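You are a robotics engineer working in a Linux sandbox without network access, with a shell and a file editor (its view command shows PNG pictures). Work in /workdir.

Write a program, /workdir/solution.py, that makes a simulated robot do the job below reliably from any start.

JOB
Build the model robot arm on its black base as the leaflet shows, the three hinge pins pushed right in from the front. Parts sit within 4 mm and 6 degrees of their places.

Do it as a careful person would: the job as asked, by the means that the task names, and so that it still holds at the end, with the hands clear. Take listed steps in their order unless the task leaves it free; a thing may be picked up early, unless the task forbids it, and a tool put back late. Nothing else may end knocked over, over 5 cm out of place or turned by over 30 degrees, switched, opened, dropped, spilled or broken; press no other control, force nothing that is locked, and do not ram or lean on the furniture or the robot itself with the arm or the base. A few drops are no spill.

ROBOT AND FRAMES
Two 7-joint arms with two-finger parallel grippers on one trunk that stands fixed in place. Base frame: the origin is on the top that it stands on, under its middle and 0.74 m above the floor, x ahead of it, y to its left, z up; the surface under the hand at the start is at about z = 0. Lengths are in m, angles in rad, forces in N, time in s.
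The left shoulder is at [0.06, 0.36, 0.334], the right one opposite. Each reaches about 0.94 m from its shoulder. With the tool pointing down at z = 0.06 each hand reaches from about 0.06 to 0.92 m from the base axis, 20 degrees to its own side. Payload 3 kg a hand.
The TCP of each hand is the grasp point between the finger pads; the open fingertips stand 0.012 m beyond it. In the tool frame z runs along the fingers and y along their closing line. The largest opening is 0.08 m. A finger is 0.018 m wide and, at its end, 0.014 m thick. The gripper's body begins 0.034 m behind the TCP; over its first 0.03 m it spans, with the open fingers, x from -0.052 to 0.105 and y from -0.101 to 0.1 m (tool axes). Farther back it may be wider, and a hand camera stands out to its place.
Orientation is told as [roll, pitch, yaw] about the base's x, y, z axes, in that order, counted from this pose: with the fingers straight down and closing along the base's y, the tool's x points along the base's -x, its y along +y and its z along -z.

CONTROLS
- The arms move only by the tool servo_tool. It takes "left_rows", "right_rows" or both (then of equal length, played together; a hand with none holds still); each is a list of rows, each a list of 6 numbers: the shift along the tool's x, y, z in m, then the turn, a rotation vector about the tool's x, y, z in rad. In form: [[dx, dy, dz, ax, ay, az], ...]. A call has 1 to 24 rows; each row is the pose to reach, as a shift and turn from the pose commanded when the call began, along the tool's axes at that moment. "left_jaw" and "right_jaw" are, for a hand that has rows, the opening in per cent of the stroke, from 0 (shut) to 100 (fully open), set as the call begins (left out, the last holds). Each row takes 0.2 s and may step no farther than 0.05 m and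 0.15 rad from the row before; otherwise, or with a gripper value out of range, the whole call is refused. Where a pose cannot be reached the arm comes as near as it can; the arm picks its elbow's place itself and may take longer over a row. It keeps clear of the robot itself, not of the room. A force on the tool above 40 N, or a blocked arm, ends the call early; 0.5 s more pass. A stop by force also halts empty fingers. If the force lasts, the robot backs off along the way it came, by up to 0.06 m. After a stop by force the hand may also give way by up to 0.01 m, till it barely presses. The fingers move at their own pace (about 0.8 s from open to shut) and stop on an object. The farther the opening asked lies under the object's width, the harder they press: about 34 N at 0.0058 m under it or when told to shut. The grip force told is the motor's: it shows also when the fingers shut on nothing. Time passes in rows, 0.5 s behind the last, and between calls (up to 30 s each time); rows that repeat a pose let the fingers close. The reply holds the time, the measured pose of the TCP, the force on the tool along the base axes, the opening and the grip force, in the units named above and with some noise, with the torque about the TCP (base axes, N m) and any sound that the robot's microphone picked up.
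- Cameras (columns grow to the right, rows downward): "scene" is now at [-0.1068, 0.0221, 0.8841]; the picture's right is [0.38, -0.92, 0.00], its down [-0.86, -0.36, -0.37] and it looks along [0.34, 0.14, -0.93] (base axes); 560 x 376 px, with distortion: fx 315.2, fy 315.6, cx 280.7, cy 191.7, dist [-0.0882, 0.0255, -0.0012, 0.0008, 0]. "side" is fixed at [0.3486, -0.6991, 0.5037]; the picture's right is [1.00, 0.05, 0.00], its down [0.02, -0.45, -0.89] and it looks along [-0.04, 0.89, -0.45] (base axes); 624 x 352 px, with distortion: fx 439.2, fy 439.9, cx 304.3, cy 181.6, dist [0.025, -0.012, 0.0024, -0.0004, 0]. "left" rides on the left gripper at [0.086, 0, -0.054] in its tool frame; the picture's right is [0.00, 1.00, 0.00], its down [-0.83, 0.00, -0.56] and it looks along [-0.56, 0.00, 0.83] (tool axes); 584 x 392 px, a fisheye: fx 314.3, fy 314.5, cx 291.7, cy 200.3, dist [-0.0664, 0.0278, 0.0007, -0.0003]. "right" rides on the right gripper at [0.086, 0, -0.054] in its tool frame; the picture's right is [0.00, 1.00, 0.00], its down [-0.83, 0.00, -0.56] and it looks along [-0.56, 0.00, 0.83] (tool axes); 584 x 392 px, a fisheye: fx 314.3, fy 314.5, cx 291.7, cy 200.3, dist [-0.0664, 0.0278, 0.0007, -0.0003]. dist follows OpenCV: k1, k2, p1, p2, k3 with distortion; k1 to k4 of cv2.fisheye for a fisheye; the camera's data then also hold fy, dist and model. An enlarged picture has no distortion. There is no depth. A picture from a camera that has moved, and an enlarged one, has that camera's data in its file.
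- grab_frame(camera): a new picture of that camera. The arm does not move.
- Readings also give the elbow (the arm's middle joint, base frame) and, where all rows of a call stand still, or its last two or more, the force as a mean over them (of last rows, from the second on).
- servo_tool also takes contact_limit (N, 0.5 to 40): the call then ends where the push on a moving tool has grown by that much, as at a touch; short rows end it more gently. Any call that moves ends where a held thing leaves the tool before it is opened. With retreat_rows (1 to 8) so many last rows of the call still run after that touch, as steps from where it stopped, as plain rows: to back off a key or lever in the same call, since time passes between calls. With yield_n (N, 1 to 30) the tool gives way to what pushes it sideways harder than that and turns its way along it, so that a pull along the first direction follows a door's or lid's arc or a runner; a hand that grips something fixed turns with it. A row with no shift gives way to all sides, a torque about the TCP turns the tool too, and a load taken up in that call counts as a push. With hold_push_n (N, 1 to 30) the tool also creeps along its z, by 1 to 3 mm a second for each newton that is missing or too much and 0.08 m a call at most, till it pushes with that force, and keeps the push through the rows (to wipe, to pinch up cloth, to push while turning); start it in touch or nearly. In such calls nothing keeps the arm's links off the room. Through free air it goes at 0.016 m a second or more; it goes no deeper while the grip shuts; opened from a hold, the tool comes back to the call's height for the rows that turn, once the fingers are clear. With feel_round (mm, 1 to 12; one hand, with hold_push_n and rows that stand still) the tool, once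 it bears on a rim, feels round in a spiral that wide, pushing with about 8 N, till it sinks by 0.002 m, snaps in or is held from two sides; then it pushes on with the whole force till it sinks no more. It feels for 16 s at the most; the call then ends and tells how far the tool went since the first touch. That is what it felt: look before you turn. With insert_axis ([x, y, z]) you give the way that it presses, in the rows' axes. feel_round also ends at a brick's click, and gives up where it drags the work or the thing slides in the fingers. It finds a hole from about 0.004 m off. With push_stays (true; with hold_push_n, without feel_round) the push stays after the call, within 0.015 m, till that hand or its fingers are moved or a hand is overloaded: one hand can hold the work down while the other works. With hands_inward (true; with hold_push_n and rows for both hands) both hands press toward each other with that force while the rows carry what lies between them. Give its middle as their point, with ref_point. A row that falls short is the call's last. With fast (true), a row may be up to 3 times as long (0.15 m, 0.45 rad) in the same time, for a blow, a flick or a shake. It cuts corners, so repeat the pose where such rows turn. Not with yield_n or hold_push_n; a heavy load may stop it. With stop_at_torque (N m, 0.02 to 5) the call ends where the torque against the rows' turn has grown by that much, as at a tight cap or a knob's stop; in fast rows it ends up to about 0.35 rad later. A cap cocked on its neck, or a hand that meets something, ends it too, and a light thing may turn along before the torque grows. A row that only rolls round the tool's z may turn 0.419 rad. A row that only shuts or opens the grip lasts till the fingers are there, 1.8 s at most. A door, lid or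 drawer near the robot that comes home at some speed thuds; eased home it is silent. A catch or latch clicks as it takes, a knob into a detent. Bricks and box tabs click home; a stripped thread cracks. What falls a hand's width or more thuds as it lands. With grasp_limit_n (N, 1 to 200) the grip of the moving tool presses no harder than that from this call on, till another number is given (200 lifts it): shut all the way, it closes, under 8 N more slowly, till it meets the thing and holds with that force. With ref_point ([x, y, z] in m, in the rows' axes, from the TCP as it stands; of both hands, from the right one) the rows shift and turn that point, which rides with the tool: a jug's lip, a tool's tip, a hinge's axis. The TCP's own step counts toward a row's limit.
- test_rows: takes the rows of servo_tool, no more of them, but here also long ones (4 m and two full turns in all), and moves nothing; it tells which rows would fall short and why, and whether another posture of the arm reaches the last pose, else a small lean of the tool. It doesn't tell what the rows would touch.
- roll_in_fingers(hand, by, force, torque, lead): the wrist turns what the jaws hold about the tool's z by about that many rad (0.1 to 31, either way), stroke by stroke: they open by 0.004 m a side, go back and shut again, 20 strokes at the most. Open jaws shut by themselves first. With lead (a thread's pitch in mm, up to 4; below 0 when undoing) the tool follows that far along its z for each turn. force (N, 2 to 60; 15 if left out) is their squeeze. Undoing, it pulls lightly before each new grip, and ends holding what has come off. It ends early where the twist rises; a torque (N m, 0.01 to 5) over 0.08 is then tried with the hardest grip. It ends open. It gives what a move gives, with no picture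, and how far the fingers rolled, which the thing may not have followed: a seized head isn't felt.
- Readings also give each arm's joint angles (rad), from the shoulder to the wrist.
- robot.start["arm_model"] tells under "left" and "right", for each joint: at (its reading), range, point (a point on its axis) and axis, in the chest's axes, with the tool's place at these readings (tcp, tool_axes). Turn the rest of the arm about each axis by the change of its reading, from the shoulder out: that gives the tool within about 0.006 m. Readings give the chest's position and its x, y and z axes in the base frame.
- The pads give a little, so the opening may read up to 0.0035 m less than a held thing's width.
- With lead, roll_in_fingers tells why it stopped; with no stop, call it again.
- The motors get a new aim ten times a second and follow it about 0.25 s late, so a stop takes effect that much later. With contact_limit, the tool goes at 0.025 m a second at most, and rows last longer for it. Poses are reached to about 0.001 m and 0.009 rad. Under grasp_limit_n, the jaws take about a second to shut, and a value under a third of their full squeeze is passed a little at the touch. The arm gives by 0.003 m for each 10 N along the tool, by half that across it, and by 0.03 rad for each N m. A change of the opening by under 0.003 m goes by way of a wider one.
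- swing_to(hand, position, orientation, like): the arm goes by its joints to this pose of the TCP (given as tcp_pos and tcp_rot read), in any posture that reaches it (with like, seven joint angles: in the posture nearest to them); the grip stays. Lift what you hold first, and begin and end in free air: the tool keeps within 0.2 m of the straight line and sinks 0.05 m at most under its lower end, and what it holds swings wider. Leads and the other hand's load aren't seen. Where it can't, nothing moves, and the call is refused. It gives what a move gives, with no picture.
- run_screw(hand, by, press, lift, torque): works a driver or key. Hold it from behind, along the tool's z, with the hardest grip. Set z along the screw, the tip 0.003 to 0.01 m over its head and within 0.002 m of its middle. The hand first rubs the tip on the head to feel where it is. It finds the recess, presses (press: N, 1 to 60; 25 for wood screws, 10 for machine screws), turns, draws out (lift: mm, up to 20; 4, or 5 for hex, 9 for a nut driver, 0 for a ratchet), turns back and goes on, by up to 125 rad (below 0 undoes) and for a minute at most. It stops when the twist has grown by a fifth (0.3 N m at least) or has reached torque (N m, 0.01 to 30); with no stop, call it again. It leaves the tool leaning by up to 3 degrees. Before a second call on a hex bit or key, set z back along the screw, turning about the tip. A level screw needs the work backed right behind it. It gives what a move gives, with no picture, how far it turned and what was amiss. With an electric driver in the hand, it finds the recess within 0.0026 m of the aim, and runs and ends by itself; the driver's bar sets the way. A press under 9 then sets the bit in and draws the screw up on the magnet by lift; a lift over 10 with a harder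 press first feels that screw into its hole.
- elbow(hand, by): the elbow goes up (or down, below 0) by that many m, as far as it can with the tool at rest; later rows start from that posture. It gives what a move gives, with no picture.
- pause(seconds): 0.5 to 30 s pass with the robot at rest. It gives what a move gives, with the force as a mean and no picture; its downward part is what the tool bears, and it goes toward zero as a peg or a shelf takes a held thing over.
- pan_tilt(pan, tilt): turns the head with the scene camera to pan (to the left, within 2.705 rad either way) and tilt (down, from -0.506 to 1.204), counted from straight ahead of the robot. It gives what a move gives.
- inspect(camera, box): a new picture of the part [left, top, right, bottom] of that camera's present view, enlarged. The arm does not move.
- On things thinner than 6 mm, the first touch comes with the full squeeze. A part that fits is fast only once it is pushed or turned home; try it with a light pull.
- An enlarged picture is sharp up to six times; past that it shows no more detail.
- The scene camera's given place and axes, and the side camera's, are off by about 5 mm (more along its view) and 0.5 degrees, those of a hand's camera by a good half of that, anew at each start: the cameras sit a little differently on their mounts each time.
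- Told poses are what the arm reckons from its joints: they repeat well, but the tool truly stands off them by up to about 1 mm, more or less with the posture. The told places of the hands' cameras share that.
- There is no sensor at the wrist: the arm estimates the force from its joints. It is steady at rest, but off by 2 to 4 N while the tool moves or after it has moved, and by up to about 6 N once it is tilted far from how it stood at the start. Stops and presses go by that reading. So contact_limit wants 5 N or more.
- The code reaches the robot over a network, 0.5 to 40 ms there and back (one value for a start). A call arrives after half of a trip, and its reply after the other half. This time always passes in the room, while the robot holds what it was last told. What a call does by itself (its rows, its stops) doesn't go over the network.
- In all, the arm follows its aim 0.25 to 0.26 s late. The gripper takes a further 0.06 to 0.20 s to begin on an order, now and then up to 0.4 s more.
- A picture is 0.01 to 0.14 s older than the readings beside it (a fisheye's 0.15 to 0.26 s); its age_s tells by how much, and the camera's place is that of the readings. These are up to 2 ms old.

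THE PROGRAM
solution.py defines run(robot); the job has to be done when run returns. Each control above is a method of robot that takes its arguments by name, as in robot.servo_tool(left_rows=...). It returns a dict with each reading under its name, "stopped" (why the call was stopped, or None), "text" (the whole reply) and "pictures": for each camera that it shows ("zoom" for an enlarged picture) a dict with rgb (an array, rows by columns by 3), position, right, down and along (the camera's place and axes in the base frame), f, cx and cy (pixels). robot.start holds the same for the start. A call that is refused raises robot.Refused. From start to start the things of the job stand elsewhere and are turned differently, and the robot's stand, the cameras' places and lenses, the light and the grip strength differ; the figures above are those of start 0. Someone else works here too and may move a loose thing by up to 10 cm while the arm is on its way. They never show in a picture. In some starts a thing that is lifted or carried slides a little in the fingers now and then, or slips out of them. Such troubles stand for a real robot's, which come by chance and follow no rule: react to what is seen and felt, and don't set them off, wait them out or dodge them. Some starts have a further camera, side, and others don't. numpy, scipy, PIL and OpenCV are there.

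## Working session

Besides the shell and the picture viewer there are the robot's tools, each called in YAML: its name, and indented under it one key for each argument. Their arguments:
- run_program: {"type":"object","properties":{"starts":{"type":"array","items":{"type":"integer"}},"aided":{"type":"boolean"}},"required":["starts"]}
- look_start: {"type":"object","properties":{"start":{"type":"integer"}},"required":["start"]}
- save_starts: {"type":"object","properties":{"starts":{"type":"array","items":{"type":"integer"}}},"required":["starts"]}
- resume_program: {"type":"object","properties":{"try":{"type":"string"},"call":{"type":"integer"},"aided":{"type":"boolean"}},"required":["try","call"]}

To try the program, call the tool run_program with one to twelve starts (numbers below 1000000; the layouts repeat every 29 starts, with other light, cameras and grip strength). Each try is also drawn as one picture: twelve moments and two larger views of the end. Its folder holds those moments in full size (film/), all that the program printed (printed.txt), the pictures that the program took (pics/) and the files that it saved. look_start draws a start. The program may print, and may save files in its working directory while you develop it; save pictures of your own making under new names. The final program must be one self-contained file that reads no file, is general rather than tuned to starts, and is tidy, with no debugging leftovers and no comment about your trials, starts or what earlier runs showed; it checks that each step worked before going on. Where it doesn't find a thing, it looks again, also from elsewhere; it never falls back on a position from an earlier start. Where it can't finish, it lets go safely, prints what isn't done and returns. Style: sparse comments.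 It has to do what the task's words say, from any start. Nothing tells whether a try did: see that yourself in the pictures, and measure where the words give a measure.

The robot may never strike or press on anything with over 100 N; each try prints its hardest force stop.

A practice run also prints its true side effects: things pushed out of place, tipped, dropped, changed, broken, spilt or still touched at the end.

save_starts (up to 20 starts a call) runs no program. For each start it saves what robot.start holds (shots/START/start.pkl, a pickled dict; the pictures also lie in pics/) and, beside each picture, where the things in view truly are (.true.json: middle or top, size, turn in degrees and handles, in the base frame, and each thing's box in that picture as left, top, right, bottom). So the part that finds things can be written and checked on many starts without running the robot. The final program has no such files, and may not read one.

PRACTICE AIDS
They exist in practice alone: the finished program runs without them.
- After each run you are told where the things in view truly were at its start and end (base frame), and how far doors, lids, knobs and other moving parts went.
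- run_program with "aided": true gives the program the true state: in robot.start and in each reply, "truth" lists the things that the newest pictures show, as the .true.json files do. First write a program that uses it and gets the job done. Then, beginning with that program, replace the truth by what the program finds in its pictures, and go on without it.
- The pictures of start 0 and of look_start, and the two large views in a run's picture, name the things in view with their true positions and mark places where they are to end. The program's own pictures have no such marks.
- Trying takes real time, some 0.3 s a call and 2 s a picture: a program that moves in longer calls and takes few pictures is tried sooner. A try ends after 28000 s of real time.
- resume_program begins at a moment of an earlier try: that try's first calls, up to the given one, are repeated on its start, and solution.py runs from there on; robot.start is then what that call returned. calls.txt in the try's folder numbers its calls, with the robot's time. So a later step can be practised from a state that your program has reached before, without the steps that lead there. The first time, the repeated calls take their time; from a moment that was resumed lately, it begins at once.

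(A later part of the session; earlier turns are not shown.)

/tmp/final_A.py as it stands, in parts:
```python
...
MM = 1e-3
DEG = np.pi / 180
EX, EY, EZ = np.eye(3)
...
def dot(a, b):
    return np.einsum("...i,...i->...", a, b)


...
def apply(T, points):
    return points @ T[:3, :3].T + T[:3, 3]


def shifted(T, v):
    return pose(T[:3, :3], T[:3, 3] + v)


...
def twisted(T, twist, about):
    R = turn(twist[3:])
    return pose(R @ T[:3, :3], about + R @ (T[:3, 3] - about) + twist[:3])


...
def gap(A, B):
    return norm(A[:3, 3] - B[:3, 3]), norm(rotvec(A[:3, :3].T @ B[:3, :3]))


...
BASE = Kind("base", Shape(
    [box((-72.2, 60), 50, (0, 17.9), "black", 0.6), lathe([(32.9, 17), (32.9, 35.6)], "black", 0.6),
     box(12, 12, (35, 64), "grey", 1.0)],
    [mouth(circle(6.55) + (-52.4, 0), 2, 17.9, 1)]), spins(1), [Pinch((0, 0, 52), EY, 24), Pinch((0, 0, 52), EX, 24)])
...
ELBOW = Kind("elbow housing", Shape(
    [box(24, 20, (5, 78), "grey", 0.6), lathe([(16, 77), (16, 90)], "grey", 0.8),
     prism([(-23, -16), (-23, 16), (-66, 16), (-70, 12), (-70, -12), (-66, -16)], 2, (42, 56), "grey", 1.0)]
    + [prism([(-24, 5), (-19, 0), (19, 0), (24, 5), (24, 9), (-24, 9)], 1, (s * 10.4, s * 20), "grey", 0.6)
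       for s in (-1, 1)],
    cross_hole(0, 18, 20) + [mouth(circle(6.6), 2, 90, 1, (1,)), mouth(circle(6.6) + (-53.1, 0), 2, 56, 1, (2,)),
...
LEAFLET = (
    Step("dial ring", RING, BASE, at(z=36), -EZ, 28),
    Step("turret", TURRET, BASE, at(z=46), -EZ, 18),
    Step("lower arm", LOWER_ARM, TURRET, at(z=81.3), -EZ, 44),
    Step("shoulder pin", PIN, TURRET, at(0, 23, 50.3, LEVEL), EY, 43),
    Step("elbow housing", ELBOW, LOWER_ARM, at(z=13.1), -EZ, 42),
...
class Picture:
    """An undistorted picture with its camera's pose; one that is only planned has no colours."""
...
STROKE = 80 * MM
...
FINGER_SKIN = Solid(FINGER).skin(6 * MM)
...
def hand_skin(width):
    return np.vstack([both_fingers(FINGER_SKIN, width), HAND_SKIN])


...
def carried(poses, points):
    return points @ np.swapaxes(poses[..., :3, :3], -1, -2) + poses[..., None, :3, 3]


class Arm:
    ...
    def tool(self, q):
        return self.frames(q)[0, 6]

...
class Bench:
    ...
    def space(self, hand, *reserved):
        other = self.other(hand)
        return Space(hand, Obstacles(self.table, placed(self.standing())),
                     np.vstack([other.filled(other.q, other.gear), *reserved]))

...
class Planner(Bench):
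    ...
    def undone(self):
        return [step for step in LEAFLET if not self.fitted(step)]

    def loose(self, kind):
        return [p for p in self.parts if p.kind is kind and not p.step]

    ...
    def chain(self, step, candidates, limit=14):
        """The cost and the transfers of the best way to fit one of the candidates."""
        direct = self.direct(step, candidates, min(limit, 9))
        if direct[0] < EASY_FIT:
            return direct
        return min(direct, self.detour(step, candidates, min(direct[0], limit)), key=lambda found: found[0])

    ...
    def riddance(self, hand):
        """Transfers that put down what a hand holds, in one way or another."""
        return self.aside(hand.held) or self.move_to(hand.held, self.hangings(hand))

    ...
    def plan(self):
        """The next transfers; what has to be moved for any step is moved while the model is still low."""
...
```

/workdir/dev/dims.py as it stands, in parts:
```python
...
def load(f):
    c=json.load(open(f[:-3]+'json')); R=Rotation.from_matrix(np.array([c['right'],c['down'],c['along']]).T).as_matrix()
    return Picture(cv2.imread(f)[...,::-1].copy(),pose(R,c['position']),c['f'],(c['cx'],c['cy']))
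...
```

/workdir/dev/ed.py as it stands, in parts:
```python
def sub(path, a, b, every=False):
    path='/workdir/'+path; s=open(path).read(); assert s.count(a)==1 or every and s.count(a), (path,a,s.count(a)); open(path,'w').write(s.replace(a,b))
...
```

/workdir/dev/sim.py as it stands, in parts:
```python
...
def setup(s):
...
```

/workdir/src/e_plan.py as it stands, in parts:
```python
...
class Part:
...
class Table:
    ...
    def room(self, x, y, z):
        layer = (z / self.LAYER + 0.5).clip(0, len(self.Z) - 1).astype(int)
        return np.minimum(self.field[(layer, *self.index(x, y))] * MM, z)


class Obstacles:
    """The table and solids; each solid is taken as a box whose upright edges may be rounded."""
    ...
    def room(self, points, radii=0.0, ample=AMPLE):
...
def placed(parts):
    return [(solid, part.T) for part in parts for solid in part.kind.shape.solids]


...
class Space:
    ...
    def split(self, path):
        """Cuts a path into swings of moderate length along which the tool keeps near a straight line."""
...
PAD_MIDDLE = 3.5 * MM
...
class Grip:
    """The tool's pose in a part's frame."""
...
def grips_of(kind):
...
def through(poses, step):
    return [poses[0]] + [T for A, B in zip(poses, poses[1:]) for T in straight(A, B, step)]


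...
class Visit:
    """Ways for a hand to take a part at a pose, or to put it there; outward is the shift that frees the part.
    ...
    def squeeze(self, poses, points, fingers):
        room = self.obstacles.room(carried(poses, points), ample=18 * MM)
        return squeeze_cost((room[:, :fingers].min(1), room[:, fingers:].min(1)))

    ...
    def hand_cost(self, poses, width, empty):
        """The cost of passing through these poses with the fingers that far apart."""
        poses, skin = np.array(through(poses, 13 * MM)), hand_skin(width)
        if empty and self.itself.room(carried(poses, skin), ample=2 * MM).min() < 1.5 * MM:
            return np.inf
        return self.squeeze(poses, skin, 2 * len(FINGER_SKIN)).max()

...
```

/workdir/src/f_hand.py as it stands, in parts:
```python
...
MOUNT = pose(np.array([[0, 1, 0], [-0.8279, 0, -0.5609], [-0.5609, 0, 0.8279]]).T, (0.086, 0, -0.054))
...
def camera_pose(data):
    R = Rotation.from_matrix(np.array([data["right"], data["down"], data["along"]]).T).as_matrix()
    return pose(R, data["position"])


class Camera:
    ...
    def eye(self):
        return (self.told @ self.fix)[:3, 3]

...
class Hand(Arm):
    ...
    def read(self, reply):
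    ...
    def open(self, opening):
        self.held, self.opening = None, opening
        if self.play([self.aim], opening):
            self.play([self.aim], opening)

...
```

```bash
cd /workdir; sed -n 82,185p src/f_hand.py | grep -v "# dev"; sed -n '/^class Obstacles/,/^class Space/p' src/e_plan.py
```

```text
        return whole


class Hand(Arm):
    def __init__(self, robot, name):
        super().__init__(robot.start, name)
        self.robot, self.camera = robot, Camera(robot, name)
        self.held = self.grip = None
        self.opening, self.way_out, self.wake, self.reach = STROKE, [], [], None
        self.read(robot.start)
        self.aim = self.T

    def read(self, reply):
        name = self.name
        self.T = pose(Rotation.from_euler("xyz", reply[name + "_tcp_rot"]).as_matrix() @ FINGERS_DOWN,
                      reply[name + "_tcp_pos"])
        self.q, self.width = np.array(reply[name + "_joint angles"]), reply[name + "_grip_width"]
        self.camera.told = self.T @ MOUNT
        if self.held:
            self.held.T = self.T @ inv(self.grip.T)
        return reply["stopped"]

    @property
    def gear(self):
        balls = hand_balls(self.width, self.side)
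        return np.vstack([balls, load_balls(self.held.kind.shape, inv(self.grip.T))]) if self.held else balls

    def rows(self, poses):
        steps = inv(self.aim) @ np.array(poses)
        return {self.name + "_rows": np.c_[steps[:, :3, 3], rotvec(steps[:, :3, :3])].tolist()}

    def reaches(self, poses):
        return "fall short" not in self.robot.test_rows(**self.rows(poses))["text"]

    def play(self, poses, opening=None, **options):
        """Moves through poses, one a row; returns why it was stopped, if it was."""
        if opening is not None:
            options[self.name + "_jaw"] = float(np.clip(100 * opening / STROKE, 0, 100))
        for k in range(0, len(poses), 24):
            reply = self.robot.servo_tool(**self.rows(poses[k:k + 24]), **options)
            stopped = self.read(reply) or ("out of reach" if "out of reach" in reply["text"] else None)
            self.aim = self.T if stopped else poses[k:k + 24][-1]
            if stopped:
                return stopped
        return None

    def move(self, *poses, step=20 * MM, **options):
        stopped = self.play(through([self.aim, *poses], step)[1:], **options)
        if stopped:
            raise Mishap(f"the {self.name} hand did not get through: {stopped}")

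    def settle(self, T, away):
        """Comes to T by a last step long enough for the motors to take it in full."""
        self.move(twisted(T, np.r_[2.4 * MM * away, 0.024 * away], T[:3, 3]), T, step=12 * MM)

    def rest(self):
        self.read(self.robot.pause(seconds=0.5))

    def open(self, opening):
        self.held, self.opening = None, opening
        if self.play([self.aim], opening):
            self.play([self.aim], opening)

    def shut(self, part, grip):
        self.play([self.aim], 0.0)
        self.held, self.grip = part, grip
        if not self.holds:
            raise Mishap(f"the {part.kind.name} is not in the grip")

    @property
    def holds(self):
        return self.held is not None and -5 * MM < self.width - self.grip.width < 4 * MM

    def back_out(self):
        """Returns to free air from a tight place."""
        poses, self.way_out = self.way_out, []
        if poses:
            self.move(*poses, step=10 * MM)
        self.reach = None

    def stands_at(self, q):
        off = norm(np.subtract(*self.balls(np.array([self.q, q]), self.gear)[0]), axis=1)
        return off.max() < 60 * MM and off[len(self.radii):].max() < 10 * MM

    def swing(self, q, halvings=3):
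        T, self.wake = self.tool(q), [self.q] + self.wake[:9]
        angles = Rotation.from_matrix(T[:3, :3] @ FINGERS_DOWN).as_euler("xyz")
        try:
            reply = self.robot.swing_to(hand=self.name, position=T[:3, 3].tolist(), orientation=angles.tolist(),
                                        like=q.tolist())
        except self.robot.Refused:
            if not halvings:
                raise
            for via in ((self.q + q) / 2, q):
                self.swing(via, halvings - 1)
            return
        stopped = self.read(reply)
        self.aim = self.T if stopped else T
        if stopped:
            raise Mishap(f"the {self.name} arm was stopped: {stopped}")
class Obstacles:
    """The table and solids; each solid is taken as a box whose upright edges may be rounded."""

    def __init__(self, table, placed):
        self.table, placed = table, placed + MAST_FOOT * bool(table)
        self.axes = np.reshape([T[:3, :3] for _, T in placed], (-1, 3, 3))
        self.middles = np.reshape([apply(T, solid.middle) for solid, T in placed], (-1, 3))
        self.halves = np.reshape([solid.half for solid, _ in placed], (-1, 3))
        self.roundings = [solid.rounding for solid, _ in placed]
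        self.extents = np.einsum("nij,nj->ni", abs(self.axes), self.halves)

    def room(self, points, radii=0.0, ample=AMPLE):
        xyz = np.ascontiguousarray(points.reshape(-1, 3).T)
        reach = ample + np.max(radii)
        room = self.table.room(*xyz) if self.table else np.full(xyz.shape[1], reach)
        lows, highs = self.middles - self.extents - reach, self.middles + self.extents + reach
        for k in np.flatnonzero(((lows < xyz.max(1)) & (highs > xyz.min(1))).all(1)):
            i = np.flatnonzero((xyz[2] < highs[k, 2]) & (xyz[1] > lows[k, 1]) & (xyz[1] < highs[k, 1])
                               & (xyz[0] > lows[k, 0]) & (xyz[0] < highs[k, 0]))
            if len(i):
                u, v, w = abs(self.axes[k].T @ (xyz[:, i] - self.middles[k, :, None])) - self.halves[k, :, None]
                r = self.roundings[k]
                room[i] = np.minimum(room[i], past_corner(past_corner(u + r, v + r) - r, w))
        return np.minimum(room.reshape(points.shape[:-1]) - radii, ample)


def past_corner(u, v):
    far = np.maximum(u, v)
    return np.where(np.minimum(u, v) > 0, np.sqrt(u * u + v * v), far)


def placed(parts):
    return [(solid, part.T) for part in parts for solid in part.kind.shape.solids]


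def between_balls(points, radii, others, other_radii):
    points, others = points.astype(np.float32), others.astype(np.float32)
    square = dot(points, points)[..., None, :] - 2 * others @ points.swapaxes(-1, -2) + dot(others, others)[..., None]
    return (np.sqrt(np.maximum(square, 0)) - other_radii[:, None].astype(np.float32)).min(-2) - radii


def moved_balls(T, balls):
    return np.c_[apply(T, balls[:, :3]), balls[:, 3]]


def load_balls(shape, T):
    """Balls that cover a shape at T."""
    balls = []
    for solid in shape.solids:
        counts = np.ceil(solid.half / (11 * MM)).astype(int)
        cell = solid.half / counts
        for index in np.ndindex(*counts):
            balls.append([*(solid.middle - solid.half + (2 * np.array(index) + 1) * cell), 0.85 * norm(cell)])
    return moved_balls(T, np.array(balls))


class Space:
```

```bash
cd /workdir; export OMP_NUM_THREADS=1 OPENBLAS_NUM_THREADS=1; cat > dev/held.py <<'E'
"""can a part that sits a little off in the fingers still be put somewhere?"""
exec(open('/workdir/dev/sim.py').read().split("if __name__")[0])
j=setup(26); hand=j.hands[0]; B=j.base
for st in LEAFLET[:4]:
    p=j.loose(st.kind)[0]; p.T=j.goal(st); p.step=st
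st=LEAFLET[4]; part=j.loose(ELBOW)[0]
d=json.load(open('/workdir/runs/042_start1012/pics/389_zoom.json')); rgb=cv2.imread('/workdir/runs/042_start1012/pics/389_zoom.png')[...,::-1].copy()
P=Picture(rgb,camera_pose(d),d['f'],(d['cx'],d['cy'])); tool=P.T@inv(MOUNT)
goal=shifted(j.goal(st),48*MM*EZ); G=inv(goal)@tool
near=min(grips_of(ELBOW),key=lambda g:np.dot(gap(g.T,G),(100,1)))
print('nominal',near.T[:3,3]*1e3,near.T[:3,2],near.width,'seen',G[:3,3]*1e3,G[:3,2],gap(near.T,G))
it=Obstacles(None,placed([Part(ELBOW,np.eye(4))]))
print([round(it.room(apply(near.T,hand_skin(min(near.width+2*s*MM,STROKE))),ample=5*MM).min()*1e3,2) for s in (9,6,3.5)])
hand.held,hand.width=part,near.width-2*MM
for dz in (0,-0.5,-1,-2,-3):
    hand.grip=Grip(shifted(near.T,dz*MM*EZ),near.width,near.cost); part.T=hand.tool(hand.q)@inv(hand.grip.T); t=time.time()
    c,tr=j.chain(st,[part]); r=j.riddance(hand)
    print(dz,round(c,1),tr and len(tr),bool(r),f'{time.time()-t:.1f}s',flush=True)
E
python dev/held.py
```

```text
nominal [-0.    -3.447 91.108] [ 0.     0.985 -0.174] 0.032 seen [ 0.62  -3.139 92.515] [ 0.007  0.983 -0.184] (np.float64(0.0015678108162183542), np.float64(0.014858564239011041))
[np.float64(2.38), np.float64(2.16), np.float64(2.16)]
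0 3.5 1 True 0.4s
-0.5 3.5 1 True 0.4s
-1 3.4 1 True 0.4s
-2 inf None False 8.2s
-3 inf None False 8.4s
```

```bash
cd /workdir; export OMP_NUM_THREADS=1 OPENBLAS_NUM_THREADS=1; python - <<'E'
exec(open('dev/ed.py').read())
sub('src/e_plan.py','''        if empty and self.itself.room(carried(poses, skin), ample=2 * MM).min() < 1.5 * MM:
            return np.inf
''','''        if empty:
            room = self.itself.room(carried(poses, skin), ample=2 * MM).min(1)
            # a held part may have slid up against the fingers; then it is enough that they come no nearer
            holding = self.space.arm.held and self.space.arm.grip in self.grips and len(self.grips) == 1
            if room.min() < (room[0] if holding else 2 * MM) - 0.5 * MM:
                return np.inf
''')
E
python dev/held.py | tail -n 5
cat > dev/held2.py <<'E'
"""plans for parts that sit off in the fingers: held2.py old|new layouts"""
import sys
exec(open('/workdir/dev/sim.py').read().split("if __name__")[0])
if sys.argv[1]=='old':
    def hc(self, poses, width, empty):
        poses, skin = np.array(through(poses, 13 * MM)), hand_skin(width)
        if empty and self.itself.room(carried(poses, skin), ample=2 * MM).min() < 1.5 * MM: return np.inf
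        return self.squeeze(poses, skin, 2 * len(FINGER_SKIN)).max()
    Visit.hand_cost=hc
t0=time.time(); tot=[0,0,0,0]
for s in map(int,sys.argv[2:]):
    j=setup(s); rng=np.random.default_rng(s); bad=[]
    for n in range(30):
        if not j.undone(): break
        tr=j.plan(); st=j.undone()[0]
        if not tr: part=j.loose(st.kind)[0]; part.T=j.goal(st); part.step=st; continue
        t=tr[0]; hand,part=t.hand,t.part
        if t.goal.step:
            T0=part.T
            for k in range(2):
                slide=twisted(np.eye(4),np.r_[np.array([3,.4,3])*rng.uniform(-1,1,3)*MM,np.array([1,9,1])*rng.uniform(-1,1,3)*DEG],PAD_MIDDLE*EZ)
                hand.held,hand.width,hand.grip=part,t.grip.width-2*MM,Grip(t.grip.T@slide,t.grip.width,t.grip.cost); part.T=hand.tool(hand.q)@inv(hand.grip.T)
                r=j.plan(); what=3 if not r else 1 if r[0].goal.step else 2
                tot[0]+=1; tot[what]+=1
                if what==3: bad.append(st.title)
            hand.held=None; part.T=T0; part.step=st
        else: part.moves+=1
        part.T=j.siting[1] if part.kind is BASE else t.goal.T
    print(sys.argv[1],s,'tried/fit/aside/none',tot,bad,f'{time.time()-t0:.0f}s',flush=True)
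E
(timeout 170 python dev/held2.py old 26 3 9 12 > /tmp/h_old.txt 2>&1 &); timeout 170 python dev/held2.py new 26 3 9 12 > /tmp/h_new.txt 2>&1; cat /tmp/h_old.txt /tmp/h_new.txt | cut -c1-250
```

```text
0 3.5 1 True 0.4s
-0.5 3.5 1 True 0.4s
-1 3.4 1 True 0.4s
-2 3.4 1 True 0.4s
-3 3.4 1 True 0.4s
old 26 tried/fit/aside/none [28, 23, 4, 1] ['elbow housing'] 35s
old 3 tried/fit/aside/none [56, 48, 7, 1] [] 57s
old 9 tried/fit/aside/none [84, 72, 11, 1] [] 83s
new 26 tried/fit/aside/none [28, 24, 4, 0] [] 25s
new 3 tried/fit/aside/none [56, 49, 7, 0] [] 48s
new 9 tried/fit/aside/none [84, 73, 11, 0] [] 74s
new 12 tried/fit/aside/none [112, 96, 16, 0] [] 93s
```

```bash
cd /workdir; export OMP_NUM_THREADS=1 OPENBLAS_NUM_THREADS=1; python - <<'E'
exec(open('dev/ed.py').read())
sub('src/e_plan.py','holding = self.space.arm.held and self.space.arm.grip in self.grips and len(self.grips) == 1','holding = self.space.arm.held and self.grips == [self.space.arm.grip]')
E
python dev/held.py | tail -n 2; (timeout 300 python dev/mock.py 26 1 0.03 > /tmp/m1.txt 2>&1 &) ; timeout 300 python dev/mock.py 12 2 0.03 > /tmp/m2.txt 2>&1; while pgrep -f dev/mock.py >/dev/null; do sleep 1; done 2>/dev/null & sleep 20; for f in /tmp/m1.txt /tmp/m2.txt; do tail -n 2 $f | cut -c1-200; done; python build.py; python dev/lint.py | cut -c1-60; diff /tmp/final_A.py solution.py; cp solution.py /tmp/final_B.py
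```

```text
-2 3.4 1 True 0.4s
-3 3.4 1 True 0.4s
Not done: stylus
12 2 truth: ['dial ring', 'turret', 'lower arm', 'shoulder pin', 'elbow housing', 'elbow pin', 'base motor', 'shelf motor', 'top motor', 'forearm', 'wrist housing', 'wrist pin', 'tool flange', 'stylus
2798 lines
unused globals ['run']
foreign attrs {'cache': 1086, 'as_matrix': 1331, 'as_rotvec'
unused attrs []
long lines 34
1213,1214c1213,1218
<         if empty and self.itself.room(carried(poses, skin), ample=2 * MM).min() < 1.5 * MM:
<             return np.inf
---
>         if empty:
>             room = self.itself.room(carried(poses, skin), ample=2 * MM).min(1)
>             # a held part may have slid up against the fingers; then it is enough that they come no nearer
>             holding = self.space.arm.held and self.grips == [self.space.arm.grip]
>             if room.min() < (room[0] if holding else 2 * MM) - 0.5 * MM:
>                 return np.inf
```

```bash
cd /workdir; export OMP_NUM_THREADS=1 OPENBLAS_NUM_THREADS=1; pkill -f "sleep 1" ; head -n 16 /tmp/m2.txt | cut -c1-200; echo; cat /tmp/m1.txt | cut -c1-200 | tail -n 5; ps aux | grep "mock.py" | grep -v grep | cut -c1-150; ls runs/m12_2; cut -c1-190 runs/m12_2/log.txt | head -n 50; tail -n 12 dev/mock.py | cut -c1-250
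```

```text
Setback: the lower arm is not in the grip
Setback: the lower arm is not in the grip
Setback: the lower arm is not in the grip
Setback: the lower arm is not in the grip
Setback: the lower arm is not in the grip
Setback: the lower arm is not in the grip
Setback: the lower arm is not in the grip
Setback: the lower arm is not in the grip
Setback: the lower arm is not in the grip
Setback: the lower arm is not in the grip
Setback: the lower arm is not in the grip
Setback: the lower arm is not in the grip
Not done: dial ring
Not done: turret
Not done: lower arm
Not done: shoulder pin

agent     7199  0.0  0.0   7696  3124 ?        S    12:48   0:00 timeout 300 python dev/mock.py 26 1 0.03
calls.pkl
end.pkl
log.txt
looks.pkl
map.pkl
survey1.pkl
survey10.pkl
survey11.pkl
survey12.pkl
survey2.pkl
survey3.pkl
survey4.pkl
survey5.pkl
survey6.pkl
survey7.pkl
survey8.pkl
survey9.pkl
  1/0.0 play left 4 {} err [ 0.15  0.7  -0.5  -0.19  0.38  0.44] F [0 0 0] M [0, 0, 0] w 0.080  
  1/0.0 play right 4 {} err [ 0.34  0.05  0.36 -0.03 -1.63 -0.  ] F [0 0 0] M [0, 0, 0] w 0.080  
  1/0.0 swing left t 3 dq [0. 0. 0. 0. 0. 0. 0.] err [0. 0. 0. 0. 0. 0.] 
  1/0.0 swing right t 4 dq [0. 0. 0. 0. 0. 0. 0.] err [0. 0. 0. 0. 0. 0.] 
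  3/0.0 swing left t 6 dq [0. 0. 0. 0. 0. 0. 0.] err [-0. -0.  0.  0.  0.  0.] 
  3/0.1 swing right t 8 dq [0. 0. 0. 0. 0. 0. 0.] err [-0. -0.  0. -0.  0. -0.] 
  7/0.1   found base right 0 0.889 [0.3  0.08 0.03] 0.184
  7/0.1 swing right t 10 dq [0. 0. 0. 0. 0. 0. 0.] err [0. 0. 0. 0. 0. 0.] 
  7/0.1 swing left t 11 dq [0. 0. 0. 0. 0. 0. 0.] err [-0. -0. -0.  0. -0.  0.] 
  7/0.1 swing left t 12 dq [0. 0. 0. 0. 0. 0. 0.] err [0. 0. 0. 0. 0. 0.] 
  7/0.1 calib left 0.747 279 [ 6.53  6.59  2.58 -1.31 -3.54 -3.82]
  7/0.1   kept 0 calib
  7/0.1 swing left t 14 dq [0. 0. 0. 0. 0. 0. 0.] err [ 0. -0. -0.  0. -0. -0.] 
  7/0.1 calib left 0.744 279 [-2.46  5.73  2.56  0.17 -1.95 -3.79]
  7/0.1   kept 1 calib
  7/0.1 swing left t 16 dq [0. 0. 0. 0. 0. 0. 0.] err [-0. -0. -0.  0. -0.  0.] 
  7/0.1 swing left t 17 dq [0. 0. 0. 0. 0. 0. 0.] err [-0.  0.  0. -0.  0.  0.] 
  7/0.1 swing left t 18 dq [0. 0. 0. 0. 0. 0. 0.] err [ 0.  0.  0. -0. -0. -0.] 
  7/0.1 calib left 0.895 324 [ 6.66 -3.53 -1.6  -3.55 -2.87 -2.07]
  7/0.1   kept 2 calib
  7/0.1 swing left t 20 dq [0. 0. 0. 0. 0. 0. 0.] err [ 0. -0.  0. -0.  0.  0.] 
  7/0.1 swing left t 21 dq [0. 0. 0. 0. 0. 0. 0.] err [0. 0. 0. 0. 0. 0.] 
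  7/0.1 swing left t 22 dq [0. 0. 0. 0. 0. 0. 0.] err [ 0.  0.  0. -0. -0. -0.] 
  7/0.1 swing left t 23 dq [0. 0. 0. 0. 0. 0. 0.] err [-0.  0.  0.  0.  0.  0.] 
  8/0.1 calib left 0.936 345 [-2.81 -2.75 -1.45 -0.05 -0.95 -0.8 ]
  8/0.1   kept 3 calib
  8/0.1 swing left t 25 dq [0. 0. 0. 0. 0. 0. 0.] err [ 0.  0.  0. -0. -0. -0.] 
  8/0.1 swing left t 26 dq [0. 0. 0. 0. 0. 0. 0.] err [-0.  0.  0. -0.  0.  0.] 
  8/0.1 swing right t 27 dq [0. 0. 0. 0. 0. 0. 0.] err [ 0.  0. -0. -0.  0.  0.] 
  8/0.1 calib right 0.731 271 [ 0.88  0.17  0.01 -4.94 -3.   -1.9 ]
  8/0.1   kept 4 calib
  8/0.1 swing right t 29 dq [0. 0. 0. 0. 0. 0. 0.] err [ 0. -0.  0. -0. -0.  0.] 
  8/0.1 calib right 0.865 327 [ 3.65  0.24 -1.42  0.51 -3.64 -2.82]
  8/0.1   kept 5 calib
  8/0.1 swing right t 31 dq [0. 0. 0. 0. 0. 0. 0.] err [ 0. -0.  0.  0. -0. -0.] 
  8/0.1 calib right 0.884 369 [ 3.88  3.   -1.16 -2.13  0.05 -3.26]
  8/0.1   kept 6 calib
  8/0.1 swing right t 33 dq [0. 0. 0. 0. 0. 0. 0.] err [ 0.  0.  0. -0. -0.  0.] 
  8/0.1 swing right t 34 dq [0. 0. 0. 0. 0. 0. 0.] err [ 0.  0.  0.  0.  0. -0.] 
  8/0.1 swing right t 35 dq [0. 0. 0. 0. 0. 0. 0.] err [-0.  0.  0. -0.  0. -0.] 
  8/0.1 swing right t 36 dq [0. 0. 0. 0. 0. 0. 0.] err [-0.  0. -0. -0. -0. -0.] 
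  8/0.1 calib right 0.889 328 [ 1.16  3.1  -1.44 -5.43 -2.98 -3.37]
  8/0.1   kept 7 calib
  8/0.1 calibrated [ 2.45  1.65 -0.12 -0.76 -1.09 -2.9 ] [[-4.85  3.42  2.89 -0.14 -1.75 -0.68] [-0.99  2.24 -0.11  0.49  1.95  0.87]] sd [0.16 0.15 0.36 0.71 0.68 2.71 0.46 0.4  0.56 1.46 2
  9/0.2 matched [0.86] [array([ 1.81, -2.16, -4.68,  5.35,  2.48, -0.01])]
 11/0.2   found parts rack scene 0 0.943 [ 0.4  -0.18  0.02] -89.765
 11/0.2   found pin rest scene 0 0.902 [ 0.3  -0.13  0.01] 68.958
 11/0.2   found dial ring scene 0 0.960 [0.14 0.06 0.01] 37.572
 12/0.2   found lower arm scene 0 0.912 [0.37 0.22 0.01] 88.649
 12/0.2   found forearm right 0 0.869 [0.44 0.08 0.02] -83.787
                tt=D/np.maximum(-rays[i]@N.T,1e-3); face=tt.argmax(1); tt=tt.max(1); col=np.outer(.72+.3*N[face]@SUN+(so.colour=='black')*1.2*(N[face]@p.T[:3,2]>.99),COL[so.colour])
                for out,nrm,hosts,_ in p.kind.shape.mouths:
                    if k in hosts and np.ndim(nrm)==1:
                        m[:]=0; cv2.fillConvexPoly(m,cv2.convexHull(np.round(P.project(apply(p.T,out)).clip(-2e4,2e4)*16).astype(np.int32)),1,shift=4)
                        col[(m[i]>0)&(N[face]@(p.T[:3,:3]@nrm)>.99)]*=.55
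                near=tt<depth[i]; i=(i[0][near],i[1][near]); depth[i]=tt[near]; rgb[i]=col[near]
        rgb=cv2.GaussianBlur(rgb,(0,0),.8)+s.rng.normal(0,1,(H,W,1))
        return dict(pictures=dict(zoom=dict(d,rgb=rgb.clip(0,255).astype(np.uint8),f=f,cx=c[0],cy=c[1])))
if __name__=='__main__' and 'mock.py' in sys.argv[0]:
    a,b,c=int(sys.argv[1]),int(sys.argv[2]),float(sys.argv[3]); d=f'/workdir/runs/m{a}_{b}'; os.system(f'rm -rf {d}; mkdir {d}'); os.chdir(d)
    m=Mock(a,b,c); run(m)
    print(a,b,'truth:',[st.title for st in LEAFLET if not m.j.fitted(st) or gap(st.kind.nearest(m.j.fitted(st).T,m.j.goal(st)),m.j.goal(st))[0]>.004],f'{time.process_time():.0f}s')
```

```bash
cd /workdir; grep -v " swing \|calib\|kept" runs/m12_2/log.txt | grep -n "STEP\|MISHAP\|spot\|twins\|play" | cut -c1-200 | sed -n 3,22p; grep -n "def servo_tool" -A28 dev/mock.py | cut -c1-230; tail -n 3 /tmp/m1.txt | cut -c1-200
```

```text
24: 18/0.3 play right 1 {'right_jaw': 100.0} err [ 0.  0.  0.  0.  0. -0.] F [0 0 0] M [0, 0, 0] w 0.080  
25: 18/0.3   spot 0.971 270 [ 1.33  0.22 -0.57  2.11  1.09  4.64] wrong [ 0.1 -0.1  0. ]
26: 19/0.3   twins [(0.97, 1.0), (0.64, 0.02), (0.72, 0.04), (0.58, 0.0)]
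31: 29/0.5 STEP dial ring | lower arm left aside [-0.49  0.12 -0.86] [ 0.   -0.5  -0.87] [0.44 0.54 0.01]
32: 29/0.5 play left 1 {'left_jaw': 73.81924081067687} err [-0.  0. -0. -0.  0.  0.] F [0 0 0] M [0, 0, 0] w 0.059  
33: 29/0.5   spot 1.000 187 [ 0.19  1.01 -0.17 -0.32  0.85  1.49] wrong [-0.1 -0.1 -0.1]
34: 29/0.5 play left 5 {} err [ 0.  0.  0.  0.  0. -0.] F [0 0 0] M [0, 0, 0] w 0.059  
35: 29/0.5   spot 1.000 187 [-0.06 -0.02 -0.16 -0.52  0.37 -0.17] wrong [-0.  -0.1  0. ]
36: 29/0.5 play left 2 {} err [-0.  0.  0.  0.  0.  0.] F [0 0 0] M [0, 0, 0] w 0.059  
37: 29/0.5 play left 13 {'contact_limit': 10} err [-0.  0.  0.  0.  0.  0.] F [0 0 0] M [0, 0, 0] w 0.059  
38: 29/0.5 play left 1 {'left_jaw': 0.0} err [0. 0. 0. 0. 0. 0.] F [0 0 0] M [0, 0, 0] w 0.040  
39: 29/0.5 MISHAP the lower arm is not in the grip
41: 29/0.5 play left 1 {'left_jaw': 73.81924081067687} err [ 0. -0.  0.  0.  0.  0.] F [0 0 0] M [0, 0, 0] w 0.059  
42: 29/0.5 play left 8 {} err [0. 0. 0. 0. 0. 0.] F [0 0 0] M [0, 0, 0] w 0.059  
43: 29/0.5 play right 1 {'right_jaw': 100.0} err [ 0.  0.  0. -0.  0. -0.] F [0 0 0] M [0, 0, 0] w 0.080  
63: 34/0.6 STEP dial ring | lower arm left aside [-0.16  0.07 -0.98] [-0.    0.17 -0.98] [0.44 0.54 0.01]
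64: 34/0.6 play left 1 {'left_jaw': 82.88934966548551} err [0. 0. 0. 0. 0. 0.] F [0 0 0] M [0, 0, 0] w 0.066  
65: 34/0.6   spot 0.995 279 [ 0.72  0.82  0.37 -0.27 -1.35 -1.89] wrong [-0.6  0.1 -0.5]
66: 34/0.6 play left 5 {} err [-0.  0.  0. -0.  0. -0.] F [0 0 0] M [0, 0, 0] w 0.066  
67: 34/0.6   spot 1.000 282 [ 0.33 -0.1   0.07 -1.42 -1.11  0.17] wrong [-0.9  0.2 -0.6]
67:    def servo_tool(s,contact_limit=None,**a):
68-        n='left' if 'left_rows' in a else 'right'; rows=np.array(a[n+'_rows']); assert 1<=len(rows)<=24
69-        poses=[s.aim[n]@pose(turn(r[3:]),r[:3]) for r in rows]
70-        if any(np.greater(gap(A,B),(.05,.15)).any() for A,B in zip([s.aim[n]]+poses,poses)): raise s.Refused('step')
71-        if n+'_jaw' in a: s.jaw(n,a[n+'_jaw']*.0008)
72-        for P in poses:
73-            for Q in straight(s.T(n),P,.001):
74-                q=s.arm[n].follow(s.q[n],[Q,Q])[0][0,-1]; old=s.q[n]; p=s.held[n]; was=p and s.seat_of(p)[1]; z=p and p.corners[:,2].min(); s.q[n]=q; s.carry(n); hit=False
75-                if p:
76-                    st,short,side=s.seat_of(p)
77-                    if st and was is not None and short<was:
78-                        if was>st.depth and s.luck(.04): s.stuck[st]=s.rng.uniform(0,st.depth)
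79-                        hit=short<-.0005 or(side>.0015 and short<st.depth) or short<s.stuck.get(st,-1)
80-                        if hit: s.stuck.pop(st,0); note('MOCK hit',short,side)
81-                    hit=hit or p.corners[:,2].min()<min(-.001,z-1e-4) and p.kind is not STYLUS
82-                elif s.w[n]<.002:
83-                    tips=apply(s.T(n),FINGER_SKIN)
84-                    for o in s.parts:
85-                        if o.step and o.step.level and o.kind.shape.distance(apply(inv(o.T),tips)).min()<0 and (Q[:3,3]-s.arm[n].tool(old)[:3,3])@s.j.way(o.step)>0:
86-                            w=s.j.way(o.step)
87-                            while (s.j.goal(o.step)[:3,3]-o.T[:3,3])@w<.0003 and s.j.host(o.step).step and s.j.host(o.step).step.level and s.j.way(s.j.host(o.step).step)@w>.9: o=s.j.host(o.step)
88-                            left=(s.j.goal(o.step)[:3,3]-o.T[:3,3])@w; hit=left<.0003; s.j.shift(o,shifted(o.T,w*min(left,.001)))
89-                if hit: s.q[n]=old; s.carry(n); s.aim[n]=s.T(n); return s.reply('touch')
90-        s.aim[n]=poses[-1]; return s.reply()
91-    def test_rows(s,**a): return dict(text='fall short' if s.luck(.02) else 'fine',stopped=None)
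92-    def pause(s,seconds): return s.reply()
93-    def pan_tilt(s,pan,tilt): return s.reply()
94-    def swing_to(s,hand,position,orientation,like):
95-        n=hand
```

```bash
cd /workdir; export OMP_NUM_THREADS=1 OPENBLAS_NUM_THREADS=1; grep -n "def jaw" -A22 dev/mock.py | cut -c1-250; grep -n "STEP" runs/030_start12/log.txt | head -3 | cut -c1-170; sed 's#^if __name__==.__main__. and .mock.py. in sys.argv\[0\]:#def hc(self, poses, width, empty):\n    poses, skin = np.array(through(poses, 13 * MM)), hand_skin(width)\n    if empty and self.itself.room(carried(poses, skin), ample=2 * MM).min() < 1.5 * MM: return np.inf\n    return self.squeeze(poses, skin, 2 * len(FINGER_SKIN)).max()\nVisit.hand_cost=hc\nif 1:#' dev/mock.py > /tmp/mock_old.py; timeout 70 python -u /tmp/mock_old.py 12 2 0.03 2>&1 | head -n 3 | cut -c1-150; tail -n 3 /tmp/m1.txt | cut -c1-200
```

```text
45:    def jaw(s,n,v):
46-        T=s.T(n); p=s.held[n]
47-        if p and v>s.w[n]:
48-            s.held[n]=None; st,short,side=s.seat_of(p)
49-            if st and short<st.depth-.003:
50-                left=short if st.level else 0
51-                if st.level and s.luck(.3): left=s.rng.uniform(.002,.012)
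52-                p.T=shifted(s.j.goal(st),-s.j.way(st)*max(left,0)); p.step=st; note('MOCK fitted',st.title,left,side)
53-                for o in s.parts:
54-                    if o.step and o.kind is PIN and s.luck(.03): o.T=shifted(o.T,-s.j.way(o.step)*.007); note('MOCK pin slid')
55-            else:
56-                low=p.corners[:,2].min(); note('MOCK let go',p.kind.name,low)
57-                if low>.012: p.T=s.free_spot(p,p.middle)
58-                else: p.T=shifted(p.T,-min(low,.003)*EZ)
59-        if s.held[n]: return
60-        if v<s.w[n]:
61-            line=np.array([(x,y,z) for x in(-.006,0,.006) for z in(-.002,.004,.01) for y in np.arange(-.04,.04,.0005) if abs(y)<s.w[n]/2])
62-            for p in s.parts:
63-                inside=p.kind.shape.distance(apply(inv(p.T)@T,line))<0
64-                if inside.any() and np.ptp(line[inside,1])>v and p.kind in(BASE,*PARTS):
65-                    y=line[inside,1]; s.w[n]=np.ptp(y); s.held[n]=p; p.step=None; s.off[n]=shifted(inv(T)@p.T,-(y.min()+y.max())/2*EY); s.carry(n); return
66-        s.w[n]=v
67-    def servo_tool(s,contact_limit=None,**a):
69: 35/3.7 STEP dial ring | lower arm left aside [-0.49  0.11 -0.86] [-0.48  0.13 -0.87] skew -0.209 [0.46 0.48 0.01]
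102: 40/5.0 STEP dial ring | forearm left aside [ 0.05 -0.51 -0.86] [ 0.5   0.   -0.87] skew 0.000 [ 0.62 -0.24  0.02]
137: 43/6.4 STEP dial ring | dial ring left fit [ 0.  0. -1.] [ 0. -0. -1.] skew 0.000 [0.3  0.09 0.04]
Setback: the lower arm is not in the grip
Setback: the lower arm is not in the grip
Setback: the lower arm is not in the grip
26 1 truth: [] 175s
```

```bash
cd /workdir; pkill -f mock ; pkill -f "pgrep"; cmp solution.py /tmp/final_B.py && echo same; ps aux --sort=-%cpu | head -4 | cut -c1-130
```

```text
same
USER       PID %CPU %MEM    VSZ   RSS TTY      STAT START   TIME COMMAND
root         1  0.4  0.3  69536 16112 ?        S<Ll Dec23   6:07 /process_api --firecracker-init --addr 0.0.0.0:2024 --max-ws-buff
root     12768  0.3  0.0      0     0 ?        I    06:38   1:13 [kdamond.0]
```

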